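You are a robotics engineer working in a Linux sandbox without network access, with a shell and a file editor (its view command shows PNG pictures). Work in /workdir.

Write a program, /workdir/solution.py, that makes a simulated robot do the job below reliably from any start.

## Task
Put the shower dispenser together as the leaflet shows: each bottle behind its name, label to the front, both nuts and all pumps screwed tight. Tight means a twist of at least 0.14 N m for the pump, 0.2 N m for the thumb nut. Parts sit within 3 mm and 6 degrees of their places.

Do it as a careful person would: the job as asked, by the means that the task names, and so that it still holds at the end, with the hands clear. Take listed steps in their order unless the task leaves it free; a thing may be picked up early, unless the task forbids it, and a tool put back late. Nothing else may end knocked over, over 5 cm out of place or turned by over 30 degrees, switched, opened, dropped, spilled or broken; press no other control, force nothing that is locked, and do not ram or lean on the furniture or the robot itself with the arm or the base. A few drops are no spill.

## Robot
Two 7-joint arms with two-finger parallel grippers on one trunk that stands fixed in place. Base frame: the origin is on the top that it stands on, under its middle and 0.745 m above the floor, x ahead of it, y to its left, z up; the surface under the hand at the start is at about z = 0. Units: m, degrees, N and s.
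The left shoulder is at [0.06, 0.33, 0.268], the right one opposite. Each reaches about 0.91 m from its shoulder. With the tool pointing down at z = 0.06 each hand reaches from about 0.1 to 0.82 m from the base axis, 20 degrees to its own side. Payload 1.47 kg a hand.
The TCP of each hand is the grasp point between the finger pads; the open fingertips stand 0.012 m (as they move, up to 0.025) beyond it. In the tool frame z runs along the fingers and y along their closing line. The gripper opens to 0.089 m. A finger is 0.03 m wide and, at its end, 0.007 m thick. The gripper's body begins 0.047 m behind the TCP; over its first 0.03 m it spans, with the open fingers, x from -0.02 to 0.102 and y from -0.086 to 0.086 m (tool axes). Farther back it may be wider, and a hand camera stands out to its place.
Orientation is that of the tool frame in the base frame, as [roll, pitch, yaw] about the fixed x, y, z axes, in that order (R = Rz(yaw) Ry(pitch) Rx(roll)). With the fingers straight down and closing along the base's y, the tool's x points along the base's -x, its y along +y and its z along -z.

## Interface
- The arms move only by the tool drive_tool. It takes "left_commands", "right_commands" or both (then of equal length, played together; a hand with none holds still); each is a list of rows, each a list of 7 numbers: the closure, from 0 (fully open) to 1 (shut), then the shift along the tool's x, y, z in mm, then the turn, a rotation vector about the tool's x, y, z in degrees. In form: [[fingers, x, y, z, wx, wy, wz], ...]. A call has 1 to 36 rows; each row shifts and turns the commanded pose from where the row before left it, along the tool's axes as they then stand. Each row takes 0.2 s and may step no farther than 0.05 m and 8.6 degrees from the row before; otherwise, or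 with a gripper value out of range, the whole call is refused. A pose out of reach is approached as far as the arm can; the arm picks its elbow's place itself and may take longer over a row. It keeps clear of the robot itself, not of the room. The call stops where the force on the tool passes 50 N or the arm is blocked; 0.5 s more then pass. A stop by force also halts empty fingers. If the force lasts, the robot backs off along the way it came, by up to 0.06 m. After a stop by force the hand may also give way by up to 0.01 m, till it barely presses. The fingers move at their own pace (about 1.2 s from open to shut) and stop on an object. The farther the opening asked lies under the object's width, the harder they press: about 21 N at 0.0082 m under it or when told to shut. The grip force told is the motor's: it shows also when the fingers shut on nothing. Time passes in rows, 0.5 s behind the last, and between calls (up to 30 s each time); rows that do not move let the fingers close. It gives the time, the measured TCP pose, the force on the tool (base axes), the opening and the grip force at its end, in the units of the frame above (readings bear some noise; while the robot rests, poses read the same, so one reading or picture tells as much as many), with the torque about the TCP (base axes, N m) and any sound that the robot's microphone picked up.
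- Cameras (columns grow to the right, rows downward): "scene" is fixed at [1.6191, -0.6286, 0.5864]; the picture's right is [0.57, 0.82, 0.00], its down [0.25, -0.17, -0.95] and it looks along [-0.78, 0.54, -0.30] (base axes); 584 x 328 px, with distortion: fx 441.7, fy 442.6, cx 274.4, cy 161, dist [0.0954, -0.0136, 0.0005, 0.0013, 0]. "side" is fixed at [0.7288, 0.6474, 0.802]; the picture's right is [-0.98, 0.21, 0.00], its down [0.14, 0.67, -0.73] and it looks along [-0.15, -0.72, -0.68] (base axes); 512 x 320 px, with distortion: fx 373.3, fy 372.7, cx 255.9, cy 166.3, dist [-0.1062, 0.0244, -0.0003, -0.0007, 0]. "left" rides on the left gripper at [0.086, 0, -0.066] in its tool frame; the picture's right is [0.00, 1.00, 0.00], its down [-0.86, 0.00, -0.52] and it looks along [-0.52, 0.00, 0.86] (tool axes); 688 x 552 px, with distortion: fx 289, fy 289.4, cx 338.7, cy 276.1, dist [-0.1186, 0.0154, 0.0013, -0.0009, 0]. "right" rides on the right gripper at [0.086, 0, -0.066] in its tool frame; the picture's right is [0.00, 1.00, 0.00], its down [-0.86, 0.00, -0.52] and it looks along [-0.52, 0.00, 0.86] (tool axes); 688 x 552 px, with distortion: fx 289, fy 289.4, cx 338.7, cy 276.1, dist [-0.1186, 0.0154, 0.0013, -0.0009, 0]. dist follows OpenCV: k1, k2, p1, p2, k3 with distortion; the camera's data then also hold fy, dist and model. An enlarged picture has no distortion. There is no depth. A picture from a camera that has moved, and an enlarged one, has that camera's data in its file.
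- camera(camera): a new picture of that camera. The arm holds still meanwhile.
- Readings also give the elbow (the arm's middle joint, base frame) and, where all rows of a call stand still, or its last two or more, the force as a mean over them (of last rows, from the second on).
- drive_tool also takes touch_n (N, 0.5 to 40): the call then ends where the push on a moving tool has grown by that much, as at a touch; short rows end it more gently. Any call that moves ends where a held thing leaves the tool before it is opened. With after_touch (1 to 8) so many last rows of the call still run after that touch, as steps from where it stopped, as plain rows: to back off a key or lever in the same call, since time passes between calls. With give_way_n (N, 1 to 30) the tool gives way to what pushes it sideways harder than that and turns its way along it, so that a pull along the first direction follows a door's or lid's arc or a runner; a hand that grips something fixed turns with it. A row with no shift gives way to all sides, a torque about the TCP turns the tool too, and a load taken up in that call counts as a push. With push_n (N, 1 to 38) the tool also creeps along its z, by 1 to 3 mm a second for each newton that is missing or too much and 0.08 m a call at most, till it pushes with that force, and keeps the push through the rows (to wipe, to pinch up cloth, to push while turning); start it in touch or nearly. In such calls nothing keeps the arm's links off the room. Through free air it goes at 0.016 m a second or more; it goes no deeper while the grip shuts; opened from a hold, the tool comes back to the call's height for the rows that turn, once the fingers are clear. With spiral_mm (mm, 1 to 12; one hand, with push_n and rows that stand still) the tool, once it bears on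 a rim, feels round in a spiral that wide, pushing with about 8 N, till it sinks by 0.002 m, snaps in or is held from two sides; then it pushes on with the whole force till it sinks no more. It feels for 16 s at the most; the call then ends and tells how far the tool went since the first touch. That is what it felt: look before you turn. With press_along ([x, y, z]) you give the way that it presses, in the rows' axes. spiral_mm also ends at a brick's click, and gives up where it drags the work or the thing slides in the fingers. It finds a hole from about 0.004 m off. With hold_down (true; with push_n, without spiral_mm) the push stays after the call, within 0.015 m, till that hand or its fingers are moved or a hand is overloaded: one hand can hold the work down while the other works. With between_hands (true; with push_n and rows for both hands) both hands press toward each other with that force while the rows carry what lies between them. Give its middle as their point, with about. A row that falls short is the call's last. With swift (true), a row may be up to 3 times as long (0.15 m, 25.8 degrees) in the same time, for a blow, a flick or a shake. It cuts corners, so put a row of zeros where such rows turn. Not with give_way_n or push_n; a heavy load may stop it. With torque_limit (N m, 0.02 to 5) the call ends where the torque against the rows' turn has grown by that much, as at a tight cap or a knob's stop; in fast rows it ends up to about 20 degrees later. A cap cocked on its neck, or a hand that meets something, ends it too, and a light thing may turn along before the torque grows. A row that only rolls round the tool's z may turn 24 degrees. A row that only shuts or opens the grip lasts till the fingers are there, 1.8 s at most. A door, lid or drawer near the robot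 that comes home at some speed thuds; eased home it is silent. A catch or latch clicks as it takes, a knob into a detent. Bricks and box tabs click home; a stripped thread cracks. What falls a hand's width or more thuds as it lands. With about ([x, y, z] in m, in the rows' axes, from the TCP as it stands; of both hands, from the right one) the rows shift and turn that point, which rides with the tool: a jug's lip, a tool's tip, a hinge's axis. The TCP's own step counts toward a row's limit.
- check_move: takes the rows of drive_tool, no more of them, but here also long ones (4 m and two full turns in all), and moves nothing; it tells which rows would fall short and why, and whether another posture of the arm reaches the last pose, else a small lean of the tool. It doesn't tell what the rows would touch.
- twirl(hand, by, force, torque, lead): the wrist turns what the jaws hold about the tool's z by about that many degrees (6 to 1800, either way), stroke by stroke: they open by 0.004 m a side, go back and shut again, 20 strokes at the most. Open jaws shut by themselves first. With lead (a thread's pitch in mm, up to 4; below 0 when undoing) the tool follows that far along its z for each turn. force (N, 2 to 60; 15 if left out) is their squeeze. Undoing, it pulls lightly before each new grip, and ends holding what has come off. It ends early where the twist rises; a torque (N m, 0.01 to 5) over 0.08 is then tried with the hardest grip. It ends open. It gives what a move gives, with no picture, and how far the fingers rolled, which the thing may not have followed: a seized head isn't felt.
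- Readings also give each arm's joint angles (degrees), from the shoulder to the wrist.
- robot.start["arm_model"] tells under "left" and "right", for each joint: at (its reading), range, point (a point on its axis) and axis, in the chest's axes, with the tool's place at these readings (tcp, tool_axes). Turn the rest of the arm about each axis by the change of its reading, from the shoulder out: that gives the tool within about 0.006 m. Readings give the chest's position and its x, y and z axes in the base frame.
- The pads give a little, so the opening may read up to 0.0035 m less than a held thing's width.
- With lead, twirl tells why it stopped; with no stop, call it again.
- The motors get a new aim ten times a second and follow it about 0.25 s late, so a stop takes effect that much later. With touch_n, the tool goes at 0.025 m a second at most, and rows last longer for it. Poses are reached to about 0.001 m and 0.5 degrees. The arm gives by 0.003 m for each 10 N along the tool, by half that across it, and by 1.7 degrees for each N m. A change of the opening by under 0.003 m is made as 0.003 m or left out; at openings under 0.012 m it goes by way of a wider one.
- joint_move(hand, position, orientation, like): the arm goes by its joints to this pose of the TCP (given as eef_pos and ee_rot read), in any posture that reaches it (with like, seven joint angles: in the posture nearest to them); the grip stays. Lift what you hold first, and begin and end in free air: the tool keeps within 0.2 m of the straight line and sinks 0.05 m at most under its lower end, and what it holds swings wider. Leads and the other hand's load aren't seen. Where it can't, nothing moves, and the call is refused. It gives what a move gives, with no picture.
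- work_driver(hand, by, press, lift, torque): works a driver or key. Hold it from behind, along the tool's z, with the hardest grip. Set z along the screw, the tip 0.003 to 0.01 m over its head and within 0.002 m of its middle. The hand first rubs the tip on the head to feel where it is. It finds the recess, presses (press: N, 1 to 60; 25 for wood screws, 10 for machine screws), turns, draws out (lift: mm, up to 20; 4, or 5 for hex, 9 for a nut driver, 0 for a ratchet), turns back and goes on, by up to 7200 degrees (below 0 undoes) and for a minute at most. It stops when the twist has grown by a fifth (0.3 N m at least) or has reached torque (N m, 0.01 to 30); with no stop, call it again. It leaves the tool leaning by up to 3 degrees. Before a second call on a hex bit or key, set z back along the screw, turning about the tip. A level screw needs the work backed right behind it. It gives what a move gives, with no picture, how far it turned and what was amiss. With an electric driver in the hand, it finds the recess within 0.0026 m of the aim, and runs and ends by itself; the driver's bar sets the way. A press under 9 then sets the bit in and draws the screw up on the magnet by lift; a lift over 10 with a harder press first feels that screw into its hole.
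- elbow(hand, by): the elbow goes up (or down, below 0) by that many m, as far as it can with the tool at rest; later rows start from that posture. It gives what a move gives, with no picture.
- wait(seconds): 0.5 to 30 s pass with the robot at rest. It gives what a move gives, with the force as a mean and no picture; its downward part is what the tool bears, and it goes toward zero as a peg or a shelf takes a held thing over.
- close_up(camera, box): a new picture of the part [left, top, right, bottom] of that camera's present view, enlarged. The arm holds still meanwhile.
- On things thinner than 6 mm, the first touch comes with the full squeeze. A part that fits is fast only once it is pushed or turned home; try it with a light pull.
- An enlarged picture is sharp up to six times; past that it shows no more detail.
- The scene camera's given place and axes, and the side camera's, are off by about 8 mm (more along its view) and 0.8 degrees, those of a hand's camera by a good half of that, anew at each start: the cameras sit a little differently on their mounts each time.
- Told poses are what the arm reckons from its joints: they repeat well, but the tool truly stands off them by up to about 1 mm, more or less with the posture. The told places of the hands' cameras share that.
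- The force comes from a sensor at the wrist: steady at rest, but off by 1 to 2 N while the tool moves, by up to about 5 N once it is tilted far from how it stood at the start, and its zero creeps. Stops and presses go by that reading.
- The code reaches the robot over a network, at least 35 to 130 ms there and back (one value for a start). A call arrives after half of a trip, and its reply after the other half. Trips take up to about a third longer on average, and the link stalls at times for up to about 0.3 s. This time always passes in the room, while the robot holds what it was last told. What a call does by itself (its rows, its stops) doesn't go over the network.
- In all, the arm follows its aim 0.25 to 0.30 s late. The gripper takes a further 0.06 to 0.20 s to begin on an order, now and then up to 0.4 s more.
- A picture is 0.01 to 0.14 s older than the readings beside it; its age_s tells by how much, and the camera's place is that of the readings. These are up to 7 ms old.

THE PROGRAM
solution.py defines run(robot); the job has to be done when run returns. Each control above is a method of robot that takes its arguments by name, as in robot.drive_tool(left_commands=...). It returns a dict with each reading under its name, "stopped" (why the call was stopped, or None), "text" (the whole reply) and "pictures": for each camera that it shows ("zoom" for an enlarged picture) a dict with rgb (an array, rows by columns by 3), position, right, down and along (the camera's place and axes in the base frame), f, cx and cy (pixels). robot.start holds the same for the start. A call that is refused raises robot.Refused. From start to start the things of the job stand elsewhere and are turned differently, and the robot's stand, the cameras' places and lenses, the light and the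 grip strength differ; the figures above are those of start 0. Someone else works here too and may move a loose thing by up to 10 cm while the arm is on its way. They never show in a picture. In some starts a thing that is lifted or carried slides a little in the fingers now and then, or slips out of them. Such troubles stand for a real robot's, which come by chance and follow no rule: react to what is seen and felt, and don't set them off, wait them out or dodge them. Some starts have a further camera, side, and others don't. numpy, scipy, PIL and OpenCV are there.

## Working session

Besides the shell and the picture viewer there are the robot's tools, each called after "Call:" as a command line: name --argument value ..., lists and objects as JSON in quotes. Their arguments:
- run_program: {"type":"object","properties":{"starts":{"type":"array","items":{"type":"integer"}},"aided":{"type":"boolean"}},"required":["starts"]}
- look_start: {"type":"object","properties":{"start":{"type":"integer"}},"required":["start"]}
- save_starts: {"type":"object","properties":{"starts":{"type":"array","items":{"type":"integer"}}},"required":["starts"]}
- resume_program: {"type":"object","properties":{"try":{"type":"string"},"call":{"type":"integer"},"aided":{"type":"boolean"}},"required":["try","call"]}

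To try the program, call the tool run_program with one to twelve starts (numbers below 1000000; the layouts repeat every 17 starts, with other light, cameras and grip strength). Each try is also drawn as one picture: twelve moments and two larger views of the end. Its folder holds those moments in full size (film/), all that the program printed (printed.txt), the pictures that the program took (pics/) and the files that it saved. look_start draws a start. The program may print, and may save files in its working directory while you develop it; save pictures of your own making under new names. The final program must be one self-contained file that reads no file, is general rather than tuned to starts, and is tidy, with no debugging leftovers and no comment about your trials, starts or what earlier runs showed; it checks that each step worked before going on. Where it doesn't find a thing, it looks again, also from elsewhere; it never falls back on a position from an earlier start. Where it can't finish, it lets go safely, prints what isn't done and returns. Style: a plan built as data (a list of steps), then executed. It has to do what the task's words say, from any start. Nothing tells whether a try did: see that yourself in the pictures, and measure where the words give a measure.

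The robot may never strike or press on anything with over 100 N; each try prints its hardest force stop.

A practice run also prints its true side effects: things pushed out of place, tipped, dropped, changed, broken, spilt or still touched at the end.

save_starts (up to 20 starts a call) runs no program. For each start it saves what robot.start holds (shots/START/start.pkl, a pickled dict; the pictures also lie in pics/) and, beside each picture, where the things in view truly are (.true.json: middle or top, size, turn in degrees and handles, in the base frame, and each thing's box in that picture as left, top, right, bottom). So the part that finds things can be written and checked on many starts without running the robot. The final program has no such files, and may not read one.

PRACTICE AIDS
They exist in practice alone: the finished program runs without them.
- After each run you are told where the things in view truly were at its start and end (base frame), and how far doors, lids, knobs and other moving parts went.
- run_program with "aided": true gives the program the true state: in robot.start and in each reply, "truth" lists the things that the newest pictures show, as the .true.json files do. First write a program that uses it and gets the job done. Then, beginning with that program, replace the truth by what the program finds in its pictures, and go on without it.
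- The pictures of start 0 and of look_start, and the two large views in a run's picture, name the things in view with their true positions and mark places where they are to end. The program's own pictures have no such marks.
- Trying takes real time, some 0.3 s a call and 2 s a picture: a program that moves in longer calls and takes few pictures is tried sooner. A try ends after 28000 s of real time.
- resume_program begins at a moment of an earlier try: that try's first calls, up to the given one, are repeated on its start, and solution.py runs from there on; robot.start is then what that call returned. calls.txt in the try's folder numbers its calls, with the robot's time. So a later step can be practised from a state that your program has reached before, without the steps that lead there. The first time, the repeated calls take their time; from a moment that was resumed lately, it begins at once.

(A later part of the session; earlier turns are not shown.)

```bash
cd /workdir && cat src/e_bench.py
```

```text
# ---------------------------------------------------------------- where everything is

BOTTLES = {"shampoo bottle": "orange", "shower gel bottle": "green", "hand soap bottle": "blue"}
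NUTS = ("thumb nut 1", "thumb nut 2")
PUMPS = ("pump 1", "pump 2", "pump 3")

LEVEL = (0.01, 0.01, 0.0005, 0, 0, 8)
STANDING = (0.01, 0.01, 0.003, 0, 0, 8)
FREE = (0.01, 0.01, 0.01, 8, 8, 8)
ON_MOUNT = (0.005, 0.005, 0.005, 0.5, 0.5, 0.5)
IN_FINGERS = (0.0015, 0.0015, 0.006, 1.5, 1.5, 1.5)

# For each kind: the height above the board at which it stands, and its yaws that look different.
STANDS = {"bottle": (0, range(0, 90, 15)), "bar": (BAR_REST, range(0, 180, 5)),
          "nut": (0, (0,)), "pump": (RACK_TOP, range(0, 360, 20))}


def yaws(angles):
    return np.outer(angles, UP)


class Bench:
    """What is known of the holder and the parts; a part that is lost has no frame."""

    def __init__(self):
        self.holder = Part("holder", "holder", "black")
        self.parts = {name: Part(name, "bottle", colour) for name, colour in BOTTLES.items()}
        self.parts["locking bar"] = Part("locking bar", "bar", "steel")
        self.parts.update({name: Part(name, "nut", "brass") for name in NUTS})
        self.parts.update({name: Part(name, "pump", "black") for name in PUMPS})
        self.pockets, self.fitted, self.fixtures = {}, set(), []

    @property
    def known(self):
        return [part for part in (self.holder, *self.parts.values()) if part.frame is not None]

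    def obstacles(self, without=None):
        mast = Box(np.eye(4), (-0.1, -0.05, 0), (0.125, 0.05, 0.6))
        if not self.fixtures:
            return [mast, Box(np.eye(4), (-1, -1, -0.1), (1, 1, 0.27))]
        return [mast, *self.fixtures, *[box for part in self.known if part is not without
                                        for box in solids(part.kind, part.frame)]]

    def spot_holder(self, views):
        """Find the holder roughly, in pictures whose colours and lenses are not yet known."""
        for view in views:
            view.lens.board = Lens().board * np.percentile(view.rgb[view.clear > 0], 65) / 125
            view.renew()
        spots = pairs(np.arange(0.15, 0.85, 0.015), np.arange(-0.6, 0.6, 0.015), BOARD_TOP + HEARTS["holder"][2])
        best, self.holder.frame = 0.45, None
        for frame in candidates(views, self.holder, spots, yaws(range(0, 180, 10)), (0.008, 0.008, 0, 0, 0, 5), 4):
            for view in views:
                trial = replace(self.holder, frame=frame)
                match = fit([view], {trial: LEVEL}, reaches=(10, 8, 5, 3))[trial]
                match *= in_sight(view, apply(trial.frame, PROBES["holder"][0]), []).mean()
                if match > best:
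                    best, self.holder.frame = match, trial.frame
        return self.holder.frame is not None

    def calibrate(self, views):
        """Learn each camera's colours and true place from the holder, and read its name plates."""
        board = apply(self.holder.frame, pairs((-0.075, -0.065, 0.065, 0.08, 0.095), np.linspace(-0.13, 0.13, 27), 0))
        lenses = list(dict.fromkeys(view.lens for view in views))
        for lens in lenses:
            lens.board = np.median(np.vstack([sample(view.rgb, view.pixels(board))[in_sight(view, board, [])]
                                              for view in views if view.lens is lens] + [lens.board]), axis=0)
        for reaches in ((12, 8, 5), (4, 3, 2, 2)):
            match = fit(views, {self.holder: LEVEL, **dict.fromkeys(lenses, ON_MOUNT)}, reaches=reaches)
            for view in views:
                view.renew()
        return match[self.holder] > 0.7 and self.read_plates(views)

    def read_plates(self, views):
        """The name plates mark the holder's front, and each has the colour of its bottle."""
        readings = []
        for frame in (self.holder.frame, self.holder.frame @ pose(turn=(0, 0, 180))):
            facing = [view for view in views if apply(inverse(frame), view.frame[:3, 3])[0] > 0.06]
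            plates = [apply(frame, block((0.0315, y - 0.024, 0.018), (0.0315, y + 0.024, 0.026), 0.004)) for y in POCKET_YS]
            for names in permutations(BOTTLES) if facing else ():
                shown = [max(sample(view.map(BOTTLES[name]), view.pixels(plate)).mean() for view in facing)
                         for name, plate in zip(names, plates)]
                readings.append((np.mean(shown), frame, names))
        shown, frame, names = max(readings, key=lambda reading: reading[0], default=(-1, None, None))
        if shown < 0.1:
            return False
        self.holder.frame, self.pockets = frame, dict(zip(names, POCKET_YS))
        self.fixtures = [Box(frame, (-1, -1, -0.1), (1, 1, -BOARD_TOP)), Box(frame, (-0.1, -0.36, -0.1), (0.19, 0.36, 0)),
                         Box(frame, (-0.5, -0.5, 0), (-0.125, 0.5, 0.20)), Box(frame, (-0.5, -0.5, 0), (-0.16, 0.5, 0.28))]
        return True

    def spots(self, part, heights):
        """Places where the part's heart may be, away from other things of its colour."""
        step = 0.012 if part.kind == "bottle" else 0.006
        grid = np.meshgrid(np.arange(-0.2, 0.28, step), np.arange(-0.5, 0.5, step), heights)
        spots = apply(self.holder.frame, np.stack(grid, axis=-1).reshape(-1, 3))
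        for other in self.known:
            if other is not part and other.colour == part.colour:
                for box in solids(other.kind, other.frame):
                    spots = spots[box.distance(spots) > 0.01]
        return spots

    def find(self, part, views, hints=(), fallen=False):
        """Search the views for a part, standing or fallen; tells whether it was found."""
        part.frame = None
        if fallen:
            heights, turns = np.arange(0, 0.16, 0.008), Rotation.random(500, random_state=0).as_rotvec(degrees=True)
            spread = (0.005, 0.005, 0.005, 12, 12, 12)
        else:
            heights, turns = STANDS[part.kind][0] + HEARTS[part.kind][2], yaws(STANDS[part.kind][1])
            spread = (0.005, 0.005, 0, 0, 0, 3 if part.kind == "bar" else 10)
        best, found = 1.05, None
        for frame in [*hints, *candidates(views, part, self.spots(part, heights), turns, spread, 8 if fallen else 3)]:
            trial = replace(part, frame=frame)
            if part.kind == "bottle":
                self.turn_to_label(trial, views)
            match = fit(views, {trial: FREE if fallen else STANDING}, self.known)[trial]
            match += likeness(views, trial, trial.frame[None])[0] if match > 0.55 else 0
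            if match > best:
                best, found = match, trial.frame
        part.frame = found
        return found is not None

    def locate(self, part, views, hints):
        """Search for a part that may have fallen."""
        return self.find(part, views, hints) or self.find(part, views, hints, fallen=True)

    def turn_to_label(self, bottle, views):
        """Turn a bottle's frame to the face that bears the label; tells whether that face is sure."""
        faces, marks = [bottle.frame @ pose(turn=(0, 0, angle)) for angle in (0, 90, 180, 270)], []
        others = [other for other in self.known if other.name != bottle.name]
        for face in faces:
            label = apply(face, block((BOTTLE_HALF, -0.012, 0.045), (BOTTLE_HALF, 0.012, 0.075), 0.008))
            total, weight = 0, 0
            for view in views:
                way, seen = view.frame[:3, 3] - label.mean(axis=0), in_sight(view, label, others)
                slant = way @ face[:3, 0] / norm(way)
                if slant > 0.22 and seen.mean() > 0.5:
                    pale, own = (sample(view.map(colour), view.pixels(label[seen])) for colour in ("pale", bottle.colour))
                    total, weight = total + np.median(pale - own) * slant ** 2, weight + slant ** 2
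            marks.append(total / weight if weight else np.nan)
        second, first = np.argsort(np.nan_to_num(marks, nan=0.3))[-2:]
        bottle.frame = faces[first]
        return marks[first] > 0.5 or (np.isnan(marks[first]) and marks[second] < 0.1)

    def settle(self, views):
        """Fit the lenses and everything found to all the views at once, and note where the rack is."""
        lenses = dict.fromkeys((view.lens for view in views), ON_MOUNT)
        spreads = {part: LEVEL if part.kind != "pump" else STANDING for part in self.known}
        fit(views, {**spreads, **lenses}, self.known, reaches=(3, 2, 2))
        for names, axis in ((NUTS, 1), (PUMPS, 0)):
            frames = sorted((self.parts[name].frame for name in names),
                            key=lambda frame: (inverse(self.holder.frame) @ frame)[axis, 3])
            for name, frame in zip(names, frames):
                self.parts[name].frame = frame
        first, _, last = (self.parts[name].frame[:3, 3] for name in PUMPS)
        middle, line = (first + last) / 2 - UP * RACK_TOP, last - first
        self.fixtures += solids("rack", upright(middle, np.degrees(np.arctan2(line[1], line[0])) + 90))

    def lose(self, part, where=None):
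        part.last_seen, part.frame = part.frame if where is None else where, None
        self.fitted.discard(part)

    def recheck(self, part, view, spread=LEVEL):
        """Fit a part afresh to a close view; gives the share of its edges that match."""
        trial = replace(part, frame=part.frame)
        match = fit([view], {trial: spread}, [other for other in self.known if other is not part])[trial]
        part.frame = trial.frame if match > 0.35 else part.frame
        return match

    def move_holder(self, frame):
        for part in self.fitted:
            part.frame = frame @ inverse(self.holder.frame) @ part.frame
        self.holder.frame = frame

    def follow_holder(self, views, spread=(0.002, 0.002, 0.0003, 0, 0, 0.4)):
        """Take up a small shift of the holder, as these views see it; tells whether it was seen."""
        trial = replace(self.holder)
        seen = fit(views, {trial: spread}, self.known[1:], reaches=(5, 3, 2))[trial] > 0.6
        if seen:
            self.move_holder(trial.frame)
        return seen

    def in_fingers(self, part, view, tool):
        """Fit a held part, which may have slid along the fingers."""
        trials = [replace(part, frame=pose(tool[:3, 2] * slide) @ part.frame) for slide in (0, 0.003, -0.003, 0.006, 0.009, 0.012)]
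        matches = [fit([view], {trial: IN_FINGERS}, reaches=(8, 6, 4, 3, 2))[trial] for trial in trials]
        best = int(np.argmax(np.array(matches) - 0.01 * np.arange(len(trials))))
        if matches[best] > 0.45:
            part.frame = trials[best].frame

    def bottle_under(self, pump):
        pocket = POCKET_YS[PUMPS.index(pump.name)]
        return next(self.parts[name] for name, y in self.pockets.items() if y == pocket)

    def follow_neck(self, pump, view):
        """A bottle has some play in its pocket, so see where the neck for this pump is."""
        bottle = self.bottle_under(pump)
        neck = replace(bottle, kind="neck")
        others = [other for other in self.known if other is not bottle]
        if fit([view], {neck: (0.002, 0.002, 0.0005, 0, 0, 0)}, others, reaches=(6, 4, 3, 2))[neck] > 0.5:
            bottle.frame = neck.frame

    def goal(self, part):
        """Where a part belongs; for a nut or a pump, where it rests on the start of its thread."""
        holder = self.holder.frame
        if part.kind == "bottle":
            return holder @ pose((0, self.pockets[part.name], BASE_TOP))
        if part.kind == "bar":
            return holder @ pose((0, 0, POST_TOP))
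        thread = THREADS[part.kind]
        if part.kind == "nut":
            return holder @ pose((0, POST_YS[NUTS.index(part.name)], POST_TOP + BAR_THICK + thread.depth))
        seat = apply(self.bottle_under(part).frame, (0, 0, COLLAR_SEAT + thread.depth))
        return upright(seat, heading(holder) + wrap(thread.travel))

    def free_spots(self, part):
        """Bare places on the board where a fallen part can be stood up, the nearest first."""
        spots = apply(self.holder.frame, pairs(np.arange(-0.05, 0.16, 0.04), np.arange(-0.32, 0.22, 0.04), 0))
        boxes, room = self.obstacles(without=part), block((-0.04, -0.04, 0.008), (0.04, 0.04, 0.1))
        spots = [spot for spot in spots if clearance(room + spot, boxes) > 0.005]
        return [pose(spot) for spot in sorted(spots, key=lambda spot: norm(spot - part.frame[:3, 3]))]
```

```bash
cd /workdir && cat src/f_hands.py src/g_job.py dev_log.py
```

```text
# ---------------------------------------------------------------- picking up and setting down

@dataclass(frozen=True)
class Handle:
    """How a kind of part is gripped, and the heights over its seat that matter when it is set down."""
    width: float
    opening: float
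    lowest: float
    yaws: tuple
    lined_up: float
    first_touch: float
    slack: float
    spiral_mm: float


ALL_ROUND = tuple(range(-180, 180, 15))
HANDLES = {
    "bottle": Handle(2 * NECK_RADIUS, 0.050, BOTTLE_SHOULDER + 0.0015, ALL_ROUND, 0.050, 0.032, 0.006, 3),
    "bar": Handle(2 * BAR_HALF[0], 0.062, -0.004, (-90, 90), 0.045, 0.032, 0.008, 2),
    "nut": Handle(2 * NUT_RADIUS, 0.042, 0.003, ALL_ROUND, 0.030, 0.013, 0.0035, 3),
    "pump": Handle(2 * COLLAR_RADIUS, 0.048, 0.0035, (0, 180), TUBE_LENGTH + 0.025, 0.012, 0.003, 4),
}
PARKING = {"left": np.array([0.28, 0.30, 0.42]), "right": np.array([0.30, -0.42, 0.40])}
LOOKING_HEIGHT = 0.32


def hold_of(kind, yaw, lean=0.0):
    """The tool's pose in the frame of the part that it holds."""
    handle, angle = HANDLES[kind], np.radians(lean)
    height = handle.lowest + 0.008 * np.cos(angle) + 0.015 * abs(np.sin(angle))
    return tool_pose((0, 0, height), yaw, (0, lean, 0)) @ pose((0, 0, 0.008 - fingertip_reach(handle.width)))


def backed(tool, distance):
    return tool @ pose((0, 0, -distance))


def fallen(part):
    return part.kind != "bar" and tilt(part.frame) > 25


@dataclass
class Grasp:
    part: Part
    arm: Arm
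    hold: np.ndarray
    goal: np.ndarray
    origin: np.ndarray = None

    @property
    def place(self):
        return self.goal @ self.hold

    @property
    def firm(self):
        return abs(self.arm.opening - HANDLES[self.part.kind].width) < 0.005


class Hands:
    """The two arms; one works while the other is parked."""

    def __init__(self, link, bench):
        self.bench = bench
        self.arms = [Arm(link, "right"), Arm(link, "left")]
        self.grasp = None

    def use(self, arm):
        for other in self.arms:
            if other is not arm:
                self.park(other)

    def park(self, arm):
        spot = PARKING[arm.name]
        if norm(arm.position - spot) > 0.02:
            self.travel(arm, tool_pose(spot, arm.azimuth(spot)))

    def nearest(self, spot):
        """The arm that reaches this spot at ease, by preference the one already at work."""
        return max(self.arms, key=lambda arm: min(arm.spare_reach(tool_pose(spot, 0)), 0.05)
                   + 0.2 * min(arm.side * spot[1], -0.05) - 0.01 * norm(arm.position - spot))

    def obstacles(self, arm, without=None, parked=False):
        boxes = self.bench.obstacles(without)
        for other in self.arms:
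            if other is not arm:
                tool = tool_pose(PARKING[other.name], other.azimuth(PARKING[other.name])) if parked else other.tool
                boxes.append(Box(tool, (-0.07, -0.1, -0.5), (0.12, 0.1, 0.03)))
        return boxes

    def travel(self, arm, target):
        """Rise just enough to clear everything, cross over and come down."""
        points, load = hand_points(max(arm.opening, FULL_OPENING * (1 - arm.closure))), self.grasp
        if load:
            points = np.vstack([points, apply(inverse(load.hold), outline(load.part.kind))])
        boxes = self.obstacles(arm, load and load.part)
        start, best = arm.aim, (-np.inf, [])
        for height in np.arange(min(start[2, 3], target[2, 3], 0.36), 0.40, 0.015):
            first, last = (arm.within_reach(raised(tool, max(0, height - tool[2, 3]))) for tool in (start, target))
            legs = [first, *arm.detour(first, last), last]
            room = min(clearance(apply(tool, points), boxes, 0.015) for tool in arm.sweep(legs[1:], first) or [last])
            if room > best[0] + 0.001:
                best = (room, legs)
            if room > 0.014:
                break
        if best[0] < 0:
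            raise Setback(f"the {arm.name} hand finds no free way")
        if load:
            arm.move(*best[1], target, speed=0.15)
            return
        arm.move(*best[1], brisk=True, speed=0.3)
        arm.straighten()
        if not arm.stands_at(target):
            arm.move(target)

    def look_around(self, centre, arm=None, back=0.07):
        """Views of a spot from four sides, from above everything."""
        spot = np.r_[centre[:2], LOOKING_HEIGHT]
        arm, views = arm or self.nearest(spot), []
        self.use(arm)
        arm.set_opening(FULL_OPENING)
        for turn in np.array([-135, -45, 45, 135]) * (-1 if arm.wrist_turn(arm.aim) > 0 else 1):
            stand = apply(upright(spot, arm.azimuth(spot) + turn), (back, 0, 0))
            tool = arm.within_reach(tool_pose(stand, arm.azimuth(stand) + turn))
            if arm.reaches(tool) and clearance(apply(tool, hand_points(FULL_OPENING)), self.obstacles(arm)) > 0.012:
                self.travel(arm, tool)
                views.append(arm.look())
        return views

    def options(self, part, goals):
        """Each arm, hold and goal that is in reach, with how awkward it is."""
        lying = fallen(part)
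        turns = {"nut": (0,), "bar": (0, 180)}.get(part.kind, (0,)) if not lying else range(0, 360, 45)
        leans = (35, -35, 45, -45, 55, -55) if lying else (0, 10, -10, 20, -20, 30, -30)
        for yaw, lean, arm in product(ALL_ROUND if lying else HANDLES[part.kind].yaws, leans, self.arms):
            hold = hold_of(part.kind, yaw, lean)
            pick = part.frame @ hold
            if tilt(pick @ DOWN) > 58 or not (arm.reaches(pick) and arm.reaches(raised(pick, 0.15))):
                continue
            for (rank, goal), turn in product(enumerate(goals), turns):
                if part.kind == "nut":
                    goal = upright(goal[:3, 3], arm.azimuth(goal[:3, 3]) - yaw)
                grasp = Grasp(part, arm, hold, goal @ pose(turn=(0, 0, turn)))
                ends = [grasp.place, raised(grasp.place, 0.13)]
                if all(map(arm.reaches, ends)):
                    cost = abs(lean) / 7 if not lying else ((tilt(pick @ DOWN) - 45) ** 2 + (abs(lean) - 45) ** 2) / 100
                    cost += max(0, 0.02 - min(map(arm.spare_reach, [pick, raised(pick, 0.15), *ends]))) * 60
                    cost += sum((arm.wrist_turn(tool) / 170) ** 2 for tool in (pick, grasp.place))
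                    cost += abs(wrap(tool_yaw(grasp.place) - tool_yaw(pick))) / 180 + 0.1 * rank
                    cost += 4 * max(0, -arm.side * pick[1, 3])
                    yield cost + ((yaw / 50) ** 2 if part.kind == "bottle" and not lying else 0), grasp

    def choose(self, part, goals):
        """The least awkward grasp that leaves the hand room, both where the part is and where it goes."""
        opening = HANDLES[part.kind].opening
        points = hand_points(opening)
        points = points[points[:, 2] < fingertip_reach(opening) - 0.012]
        boxes = {arm: self.obstacles(arm, part, parked=True) for arm in self.arms}
        best = (np.inf, None)
        for cost, grasp in sorted(self.options(part, goals), key=lambda option: option[0]):
            if cost >= best[0]:
                break
            pick = part.frame @ grasp.hold
            path = [backed(pick, distance) for distance in (0, 0.02, 0.05, 0.08, 0.12)]
            path += [raised(pick, height) for height in (0.03, 0.06, 0.1)]
            path += [grasp.place, raised(grasp.place, 0.03), backed(grasp.place, 0.06)]
            room = 0.012
            for tool in path:
                room = clearance(apply(tool, points), boxes[grasp.arm], room) if room > 0.002 else room
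            if room > 0.002 and cost + (0.012 - room) * 400 < best[0]:
                best = (cost + (0.012 - room) * 400, grasp)
        if best[1] is None:
            raise Setback(f"no hand can get at the {part.name}")
        return best[1]

    def take(self, part, goals, just_found):
        """Pick the part up from where it is seen to be just before."""
        grasp, expected = self.choose(part, goals), part.frame
        arm, handle = grasp.arm, HANDLES[part.kind]
        self.use(arm)
        arm.set_opening(handle.opening)
        self.travel(arm, backed(part.frame @ grasp.hold, 0.075))
        match = self.bench.recheck(part, arm.look(), LEVEL if tilt(part.frame) < 2 else (0.0015,) * 3 + (2,) * 3)
        if norm(part.frame[:3, 3] - expected[:3, 3]) > 0.008 or match < (0.35 if just_found else 0.62):
            self.bench.lose(part)
            raise Setback(f"the {part.name} is not where it was seen")
        pick = part.frame @ grasp.hold
        arm.move(backed(pick, 0.035))
        if arm.approach(pick, touch=5) and norm(arm.position - pick[:3, 3]) > 0.005:
            self.bench.lose(part)
            raise Setback(f"the fingers met something on the way to the {part.name}")
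        arm.grip()
        if not grasp.firm:
            self.bench.lose(part)
            raise Setback(f"the fingers did not close on the {part.name}")
        across = apply(inverse(arm.tool), apply(part.frame, (0, 0, handle.lowest + 0.008)))[1]
        grasp.origin, grasp.hold = part.frame, inverse(part.frame) @ arm.tool @ pose((0, across, 0))
        self.grasp = grasp
        self.bench.fitted.discard(part)
        return grasp

    def keep_hold(self):
        """Make sure that the load is still in the fingers, and note where it is."""
        grasp = self.grasp
        grasp.part.frame = grasp.arm.tool @ inverse(grasp.hold)
        if not grasp.firm:
            raise Setback(f"the {grasp.part.name} slipped out of the fingers")

    def carry(self):
        """Lift the load clear and bring it over its goal."""
        grasp = self.grasp
        arm, kind = grasp.arm, grasp.part.kind
        standing_pump = kind == "pump" and not fallen(grasp.part)
        arm.move(raised(arm.aim, TUBE_LENGTH + 0.015 if standing_pump else 0.03), speed=0.08)
        self.keep_hold()
        self.travel(arm, raised(grasp.place, HANDLES[kind].lined_up))

    def look_at_load(self):
        """See how the load now sits in the fingers; returns the view."""
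        grasp = self.grasp
        self.keep_hold()
        view = grasp.arm.look()
        self.bench.in_fingers(grasp.part, view, grasp.arm.tool)
        grasp.hold = inverse(grasp.part.frame) @ grasp.arm.tool
        return view

    def thread_tube(self):
        """Feel a pump's tube into the opening under it, then let the collar down toward its seat."""
        grasp, arm = self.grasp, self.grasp.arm
        for aside in ((0, 0), (0.006, 0), (-0.006, 0), (0, 0.006), (0, -0.006), (0.012, 0), (-0.012, 0)):
            place = pose(upright((0, 0, 0), tool_yaw(grasp.place))[:3, :2] @ aside) @ grasp.place
            arm.move(raised(place, TUBE_LENGTH + 0.014), speed=0.08)
            touched = arm.approach(raised(place, TUBE_LENGTH - 0.008), touch=2)
            self.keep_hold()
            if not touched:
                return arm.move(raised(grasp.place, 0.04), speed=0.06)
            arm.move(raised(arm.aim, 0.008))
        raise Setback(f"the tube of {grasp.part.name} does not go in")

    def lower(self, feel=True):
        """Set the load down by touch; tells whether it reached its goal."""
        grasp, arm = self.grasp, self.grasp.arm
        handle = HANDLES[grasp.part.kind]
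        arm.move(raised(grasp.place, handle.first_touch), speed=0.08)
        arm.approach(raised(grasp.place, -0.004), touch=3, speed=0.015)
        self.keep_hold()
        if feel and arm.position[2] - grasp.place[2, 3] > handle.slack:
            downward = arm.aim[:3, :3].T @ -UP
            arm.drive([np.zeros(6)] * 3, push_n=4, spiral_mm=handle.spiral_mm, press_along=downward.tolist())
            self.keep_hold()
        return arm.position[2] - grasp.place[2, 3] < handle.slack

    def release(self):
        grasp, arm = self.grasp, self.grasp.arm
        grasp.part.frame, self.grasp = grasp.goal, None
        arm.grip(HANDLES[grasp.part.kind].width + 0.012)
        arm.move(backed(arm.aim, 0.06))

    def set_aside(self, goal):
        """Bring the load to a plain standing place and leave it there."""
        grasp = self.grasp
        grasp.goal = goal
        self.carry()
        self.look_at_load()
        if grasp.part.kind == "pump":
            self.thread_tube()
        self.lower(feel=False)
        self.release()
        self.bench.lose(grasp.part)

    def let_go(self):
        """After a setback: put a load back, open the fingers and draw back."""
        grasp = self.grasp
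        if grasp and grasp.firm:
            try:
                self.set_aside(grasp.origin if tilt(grasp.origin) < 25 else grasp.goal)
            except Setback:
                if self.grasp and grasp.firm:
                    grasp.arm.approach(raised(grasp.arm.aim, -grasp.arm.position[2]), touch=3)
        if self.grasp:
            self.bench.lose(grasp.part, grasp.arm.tool @ inverse(grasp.hold))
            self.grasp = None
        for arm in self.arms:
            if arm.closure > 0.9:
                arm.grip(arm.opening + 0.014)
            if arm.position[2] < 0.25:
                arm.drive(arm.rows_through([arm.within_reach(backed(arm.aim, 0.06))], 0.08, 30))


# ---------------------------------------------------------------- the job

class Job:
    def __init__(self, robot):
        self.link = Link(robot)
        self.bench = Bench()
        self.hands = Hands(self.link, self.bench)
        self.first_views = [View(robot.start["pictures"][arm.name], arm) for arm in self.hands.arms
                            if arm.name in robot.start["pictures"]]
        self.overviews = cycle([(0.45, 0.0), (0.45, -0.25), (0.45, 0.25)])
        self.views, self.turned = [], {}

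    def find_holder(self):
        """Find the holder, and let both cameras learn their true places from it."""
        views, self.first_views = self.first_views or self.hands.look_around(next(self.overviews)), None
        if not self.bench.spot_holder(views):
            raise Setback("the holder is not in sight")
        self.views = []
        for arm in self.hands.arms:
            self.views += self.hands.look_around(self.bench.holder.frame[:3, 3] + (0, 0.05 * arm.side, 0), arm, back=0.02)
        if not self.bench.calibrate(self.views):
            raise Setback("the holder and its name plates are not seen clearly")

    def find_parts(self):
        bench = self.bench
        for names, side in ((PUMPS, 1), (BOTTLES, -1)):
            group = [bench.parts[name] for name in names]
            spots = [part.frame[:3, 3] for part in group if bench.find(part, self.views)]
            views = self.hands.look_around(np.mean(spots or [apply(bench.holder.frame, (0, 0.25 * side, 0))], axis=0))
            self.views += views
            for part in group:
                part.frame = None
            for part in group:
                bench.find(part, views)
        for part in bench.parts.values():
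            if part.frame is None and not bench.find(part, self.views) or (
                    part.kind == "bottle" and not bench.turn_to_label(part, self.views)):
                self.search(part)
        bench.settle(self.views)

    def search(self, part):
        """Look for a part round where it was last, then over the whole board."""
        bench = self.bench
        if part.frame is not None:
            bench.lose(part)
        hints = [] if part.last_seen is None else [upright(part.last_seen[:3, 3], heading(part.last_seen)), bench.goal(part)]
        centres = [hint[:3, 3] for hint in hints[:1]] + [apply(bench.holder.frame, (0.05, y, 0)) for y in (0, -0.25, 0.25)]
        views = []
        for centre in centres:
            views = self.hands.look_around(centre)
            if not bench.locate(part, views, hints):
                continue
            middle = apply(part.frame, HEARTS[part.kind])
            if norm((middle - centre)[:2]) > 0.06:
                views = self.hands.look_around(middle)
                if not bench.locate(part, views, [part.frame]):
                    continue
            if part.kind != "bottle" or fallen(part) or bench.turn_to_label(part, views):
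                return
            if bench.turn_to_label(part, views + self.hands.look_around(middle, back=0.13)):
                return
        part.frame = None
        raise Setback(f"the {part.name} is not to be found")

    def in_place(self, part):
        miss = inverse(self.bench.goal(part)) @ part.frame
        turn = {"nut": 0, "bar": wrap(2 * heading(miss)) / 2}.get(part.kind, heading(miss))
        return norm(miss[:2, 3]) < 0.004 and abs(miss[2, 3]) < 0.003 and tilt(miss) < 5 and abs(turn) < 8

    def fit_part(self, name):
        """Bring a part to its place: a bottle into its pocket, the bar, a nut or a pump onto its thread."""
        bench, hands, part = self.bench, self.hands, self.bench.parts[name]
        searched = part.frame is None
        if searched:
            self.search(part)
        if fallen(part):
            goals = [bench.goal(part)] if part.kind == "pump" else bench.free_spots(part)[:12]
            hands.set_aside(hands.take(part, goals, searched).goal)
            return self.fit_part(name)
        if self.in_place(part):
            return bench.fitted.add(part)
        grasp = hands.take(part, [bench.goal(part)], searched)
        turn = pose(turn=(0, 0, heading(inverse(bench.goal(part)) @ grasp.goal)))
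        hands.carry()
        for _ in range(3):
            bench.follow_holder([hands.look_at_load()])
            grasp.goal = bench.goal(part) @ turn
            if part.kind == "pump":
                if grasp.arm.position[2] - grasp.place[2, 3] > TUBE_LENGTH:
                    hands.thread_tube()
                bench.follow_neck(part, hands.look_at_load())
                grasp.goal = bench.goal(part)
            if hands.lower():
                break
            grasp.arm.move(raised(grasp.arm.aim, 0.025), speed=0.08)
        else:
            raise Setback(f"the {name} does not go down on its seat")
        hands.release()
        self.confirm(part, grasp.arm)

    def confirm(self, part, arm):
        view = arm.look()
        self.bench.follow_holder([view])
        match = self.bench.recheck(part, view, (0.003, 0.003, 0.001, 0, 0, 3))
        if match < 0.5 or not self.in_place(part):
            self.bench.lose(part)
            raise Setback(f"the {part.name} is not seen in its place")
        self.bench.fitted.add(part)

    def screw(self, name):
        """Turn a fitted nut or pump down, stroke by stroke, and tighten it."""
        bench, part = self.bench, self.bench.parts[name]
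        thread, handle = THREADS[part.kind], HANDLES[part.kind]
        arm = self.hands.nearest(part.frame[:3, 3])
        self.hands.use(arm)
        middle, loose = arm.azimuth(part.frame[:3, 3]), handle.width + 0.012
        arm.set_opening(loose)
        turned, hovering = self.turned.get(name, 0.0), True
        while turned < thread.travel + 400:
            yaw = middle + 135
            if part.kind == "pump":
                yaw = min(yaw, heading(part.frame) + 15 + 180 * np.floor((yaw + 15 - heading(part.frame)) / 180))
            tool = upright(part.frame[:3, 3], 0) @ hold_of(part.kind, yaw)
            if hovering:
                self.hands.travel(arm, raised(tool, 0.055))
                bench.recheck(part, arm.look(), (0.002, 0.002, 0.0003, 0, 0, 3 if part.kind == "pump" else 0))
                tool = upright(part.frame[:3, 3], 0) @ hold_of(part.kind, yaw)
                arm.move(raised(tool, 0.042))
            elif part.kind == "pump":
                arm.move(raised(arm.aim, 0.042), raised(tool, 0.042), brisk=True)
            else:
                arm.move(tool, yaw=yaw, brisk=True)
            if (hovering or part.kind == "pump") and arm.approach(tool, touch=5):
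                raise Setback(f"the fingers met something beside {name}")
            hovering, idle = False, arm.read("moment")[2]
            arm.grip()
            if abs(arm.opening - handle.width) > 0.005:
                raise Setback(f"the fingers did not close on {name}")
            stroke, rows = yaw - (middle - 135), []
            while stroke > 1:
                ahead = thread.travel - turned - sum(row[5] for row in rows)
                step = min(stroke, 20 if ahead > 60 else 4)
                rows.append(np.array([0, 0, step / 360 * thread.pitch, 0, 0, step]))
                stroke -= step
            stopped = arm.drive(rows, torque_limit=0.12)
            stroke = yaw - arm.yaw
            sunk = min(stroke, max(0, thread.travel - turned)) / 360 * thread.pitch
            part.frame = part.frame @ pose((0, 0, -sunk), (0, 0, -stroke))
            turned = self.turned[name] = turned + stroke
            if stopped:
                break
            arm.grip(loose)
        else:
            raise Setback(f"{name} does not take the thread")
        self.tighten(arm, thread, idle)
        arm.grip(loose)
        arm.move(raised(arm.aim, 0.06))

    def tighten(self, arm, thread, idle):
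        for _ in range(12):
            arm.drive([np.array([0, 0, 0, 0, 0, 2.0])] + [np.zeros(6)] * 2)
            if arm.read("moment")[2] - idle > thread.twist - 0.02:
                return
        arm.run("twirl", hand=arm.name, by=20, force=45, torque=thread.twist, lead=1)

    def inspect(self):
        """Look the finished work over from all sides."""
        bench = self.bench
        views = self.hands.look_around(bench.holder.frame[:3, 3], back=0.04)
        bench.follow_holder(views)
        self.matches = fit(views, dict.fromkeys(bench.parts.values(), (0.003, 0.003, 0.003, 0, 0, 3)), bench.known)

    def clear_hands(self):
        for arm in self.hands.arms:
            self.hands.park(arm)


PLAN = [("find the holder", Job.find_holder), ("find the parts", Job.find_parts)]
PLAN += [(f"stand the {name} behind its name", Job.fit_part, name) for name in BOTTLES]
PLAN += [("lay the locking bar over the necks", Job.fit_part, "locking bar")]
PLAN += [step for name in NUTS + PUMPS
         for step in ((f"set {name} on its thread", Job.fit_part, name), (f"screw {name} tight", Job.screw, name))]
PLAN += [("look the work over", Job.inspect), ("clear the hands", Job.clear_hands)]
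ATTEMPTS = 6


def run(robot):
    job = Job(robot)
    for number, (title, action, *arguments) in enumerate(PLAN):
        for _ in range(ATTEMPTS):
            try:
                action(job, *arguments)
                break
            except Setback as setback:
                print(f"{title}: {setback}")
                job.hands.let_go()
        else:
            print("Not done:", "; ".join(step[0] for step in PLAN[number:]))
            return
    print("The dispenser is put together.")


# ==== dev only
import json as _json, traceback as _tb, time as _time, sys as _sys, pickle as _pk
_count = [0]; _truth = [None]; _job = [None]
_act = Link.act
def _callers():
    f = _sys._getframe(2); out = []
    while f:
        if f.f_code.co_name not in ("look", "_logged", "run", "act", "wrapped"): out.append(f.f_code.co_name)
        if len(out) == 2: break
        f = f.f_back
    return "<".join(out)
def _logged(self, control, **arguments):
    _count[0] += 1
    log = open("log.txt", "a")
    try:
        r = _act(self, control, **arguments)
    except Setback as s:
        print(_count[0], control, "REFUSED", s, file=log); raise
    h = arguments.get("hand") or arguments.get("camera") or ("left" if "left_commands" in arguments else "right")
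    if r.get("pictures"):
        tag = _callers(); _truth[0] = r.get("truth")
        b = _job[0].bench
        with open("truth.jsonl", "a") as f:
            f.write(_json.dumps({"call": _count[0], "tag": tag, "cams": list(r["pictures"]), "cam": h, "truth": r.get("truth"),
                "state": {k: v for k, v in self.state.items() if k.startswith(h)},
                "lens": {a.name: [a.lens.frame, a.lens.board] for a in _job[0].hands.arms},
                "parts": {p.name: p.frame for p in b.known}, "pockets": b.pockets}, default=lambda o: np.asarray(o).tolist()) + "\n")
        print(_count[0], control, h, tag, file=log)
    elif h + "_eef_pos" in r:
        ex = [x for x in r["text"].split("\n") if not x.startswith(("t:", "left_", "right_", "chest", "left joints", "right joints"))]
        rows = arguments.get(h + "_commands", [])
        opts = {k: (np.round(np.array(v, float), 2).tolist()) for k, v in arguments.items() if not k.endswith("_commands") and k not in ("hand", "position", "orientation", "like")}
        print(_count[0], "%.0f" % r.get("t", 0), h[0], control[:5], len(rows), opts or "", r[h + "_eef_pos"], r[h + "_ee_rot"], "F", r[h + "_contact_force"], "M", r[h + "_moment"],
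              "op", r[h + "_opening"], r[h + "_finger_force"], "j", [round(x) for x in r[h + "_joint angles"]][::2], " | ".join(ex), file=log)
        if "leant" in r["text"] or "thud" in r["text"] or "crack" in r["text"]: print("NOTE", " | ".join(ex)[:150])
    return r
Link.act = _logged
_print = print
def print(*a, **k):
    if "file" not in k:
        _print(*a, file=open("log.txt", "a"))
        a = (f"[{_count[0]}]",) + a
    _print(*a, **k)
def _note(*a): _print("  #", *a, file=open("log.txt", "a"))
def _d(a, b):
    d = inverse(a) @ b; return np.round(np.r_[d[:3, 3] * 1000, turn_of(d)], 1).tolist()
_fit = fit; _last = [None]
def fit(*a, **k):
    r = _fit(*a, **k); _last[0] = {p.name: round(m, 2) for p, m in r.items()}; return r
def _wrap(cls, name, part_of):
    inner = getattr(cls, name)
    def wrapped(self, *a, **k):
        p = part_of(self, a); before = p.frame
        r = inner(self, *a, **k)
        _note(name, p.name, r if r is None or isinstance(r, (bool, np.bool_)) else round(r, 2), _last[0],
              _d(before, p.frame) if before is not None and p.frame is not None else None if p.frame is None else ("at", _d(self.holder.frame, p.frame)))
        return r
    setattr(cls, name, wrapped)
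_wrap(Bench, "recheck", lambda s, a: a[0]); _wrap(Bench, "in_fingers", lambda s, a: a[0]); _wrap(Bench, "find", lambda s, a: a[0])
_wrap(Bench, "follow_holder", lambda s, a: s.holder); _wrap(Bench, "follow_neck", lambda s, a: s.bottle_under(a[0])); _wrap(Bench, "calibrate", lambda s, a: s.holder)
_init = Job.__init__
def _i(self, robot): _job[0] = self; _init(self, robot)
Job.__init__ = _i
def _titled(title, action):
    def go(job, *a):
        _note("STEP", title); action(job, *a)
        if title.startswith("screw"): _note("turned", round(job.turned[a[0]]))
    return go
PLAN = [(s[0], _titled(s[0], s[1]), *s[2:]) for s in PLAN]
_run = run
def run(robot):
    t0 = _time.time()
    try:
        _run(robot)
    except Exception:
        print(_tb.format_exc())
    b = _job[0].bench
    for p in b.known[1:]: _note("end", p.name, _d(b.holder.frame, p.frame))
    print("real time", round(_time.time() - t0), "cpu", round(_time.process_time()), "turned", [round(x) for x in _job[0].turned.values()])
```

Call:
run_program --starts '[0,6]' --aided true

```text
start 0: the program ran to its end; ended at 763 s after 373 calls; force stops 0; side effects: none; picture: runs/020_start0/film.png
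truly, at the start (base frame, m): shampoo bottle middle [0.56, -0.288, 0.075], turned 96.0 degrees; shower gel bottle middle [0.47, -0.23, 0.075], turned 82.0 degrees; hand soap bottle middle [0.642, -0.324, 0.075], turned 167.0 degrees; locking bar middle [0.655, -0.03, 0.024], turned 90.0 degrees; pump middle [0.635, 0.247, 0.091], turned -180.0 degrees; pump middle [0.56, 0.247, 0.091], turned -180.0 degrees; pump middle [0.485, 0.247, 0.091], turned -180.0 degrees; thumb nut middle [0.65, 0.16, 0.017], turned 90.0 degrees; thumb nut middle [0.57, 0.16, 0.017], turned 90.0 degrees; shower dispenser leaflet middle [0.235, 0.001, 0.133], turned 105.0 degrees; dispenser holder middle [0.515, -0.03, 0.077], turned 90.0 degrees; beige work board middle [0.56, -0.03, 0.061], turned 90.0 degrees
truly, at the end (base frame, m): shampoo bottle middle [0.515, -0.1, 0.087], turned 88.0 degrees; shower gel bottle middle [0.515, -0.03, 0.087], turned 89.0 degrees; hand soap bottle middle [0.515, 0.04, 0.087], turned 88.0 degrees; locking bar middle [0.515, -0.03, 0.129], turned 90.0 degrees; pump middle [0.522, 0.04, 0.11], turned 90.0 degrees; pump middle [0.522, -0.029, 0.11], turned 93.0 degrees; pump middle [0.522, -0.1, 0.11], turned 90.0 degrees; thumb nut middle [0.515, 0.092, 0.14], turned 94.0 degrees; thumb nut middle [0.515, -0.152, 0.14], turned -167.0 degrees
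[373] The dispenser is put together.
[373] real time 1201 cpu 26 turned [2159, 2162, 704, 705, 704]

start 6: the program ran to its end; ended at 795 s after 393 calls; force stops 0; side effects: none; picture: runs/020_start6/film.png
truly, at the start (base frame, m): shampoo bottle middle [0.263, -0.175, 0.075], turned 51.0 degrees; shower gel bottle middle [0.221, -0.064, 0.075], turned 56.0 degrees; hand soap bottle middle [0.286, -0.28, 0.075], turned 49.0 degrees; locking bar middle [0.513, -0.06, 0.024], turned 45.0 degrees; pump middle [0.695, 0.15, 0.091], turned 135.0 degrees; pump middle [0.642, 0.203, 0.091], turned 135.0 degrees; pump middle [0.588, 0.256, 0.091], turned 135.0 degrees; thumb nut middle [0.644, 0.093, 0.017], turned 11.0 degrees; thumb nut middle [0.587, 0.134, 0.017], turned 45.0 degrees; shower dispenser leaflet middle [0.269, 0.297, 0.133], turned 67.0 degrees; dispenser holder middle [0.414, 0.039, 0.077], turned 45.0 degrees; beige work board middle [0.445, 0.007, 0.061], turned 45.0 degrees
truly, at the end (base frame, m): shampoo bottle middle [0.364, -0.01, 0.087], turned 43.0 degrees; shower gel bottle middle [0.414, 0.039, 0.087], turned 43.0 degrees; hand soap bottle middle [0.464, 0.088, 0.087], turned 43.0 degrees; locking bar middle [0.414, 0.04, 0.129], turned 45.0 degrees; pump middle [0.469, 0.083, 0.11], turned 47.0 degrees; pump middle [0.419, 0.034, 0.11], turned 46.0 degrees; pump middle [0.369, -0.016, 0.11], turned 42.0 degrees; thumb nut middle [0.5, 0.125, 0.14], turned 109.0 degrees; thumb nut middle [0.327, -0.047, 0.14], turned 82.0 degrees; shower dispenser leaflet middle [0.269, 0.297, 0.133], turned 67.0 degrees
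[393] The dispenser is put together.
[393] real time 1238 cpu 25 turned [2156, 2154, 705, 705, 704]
```

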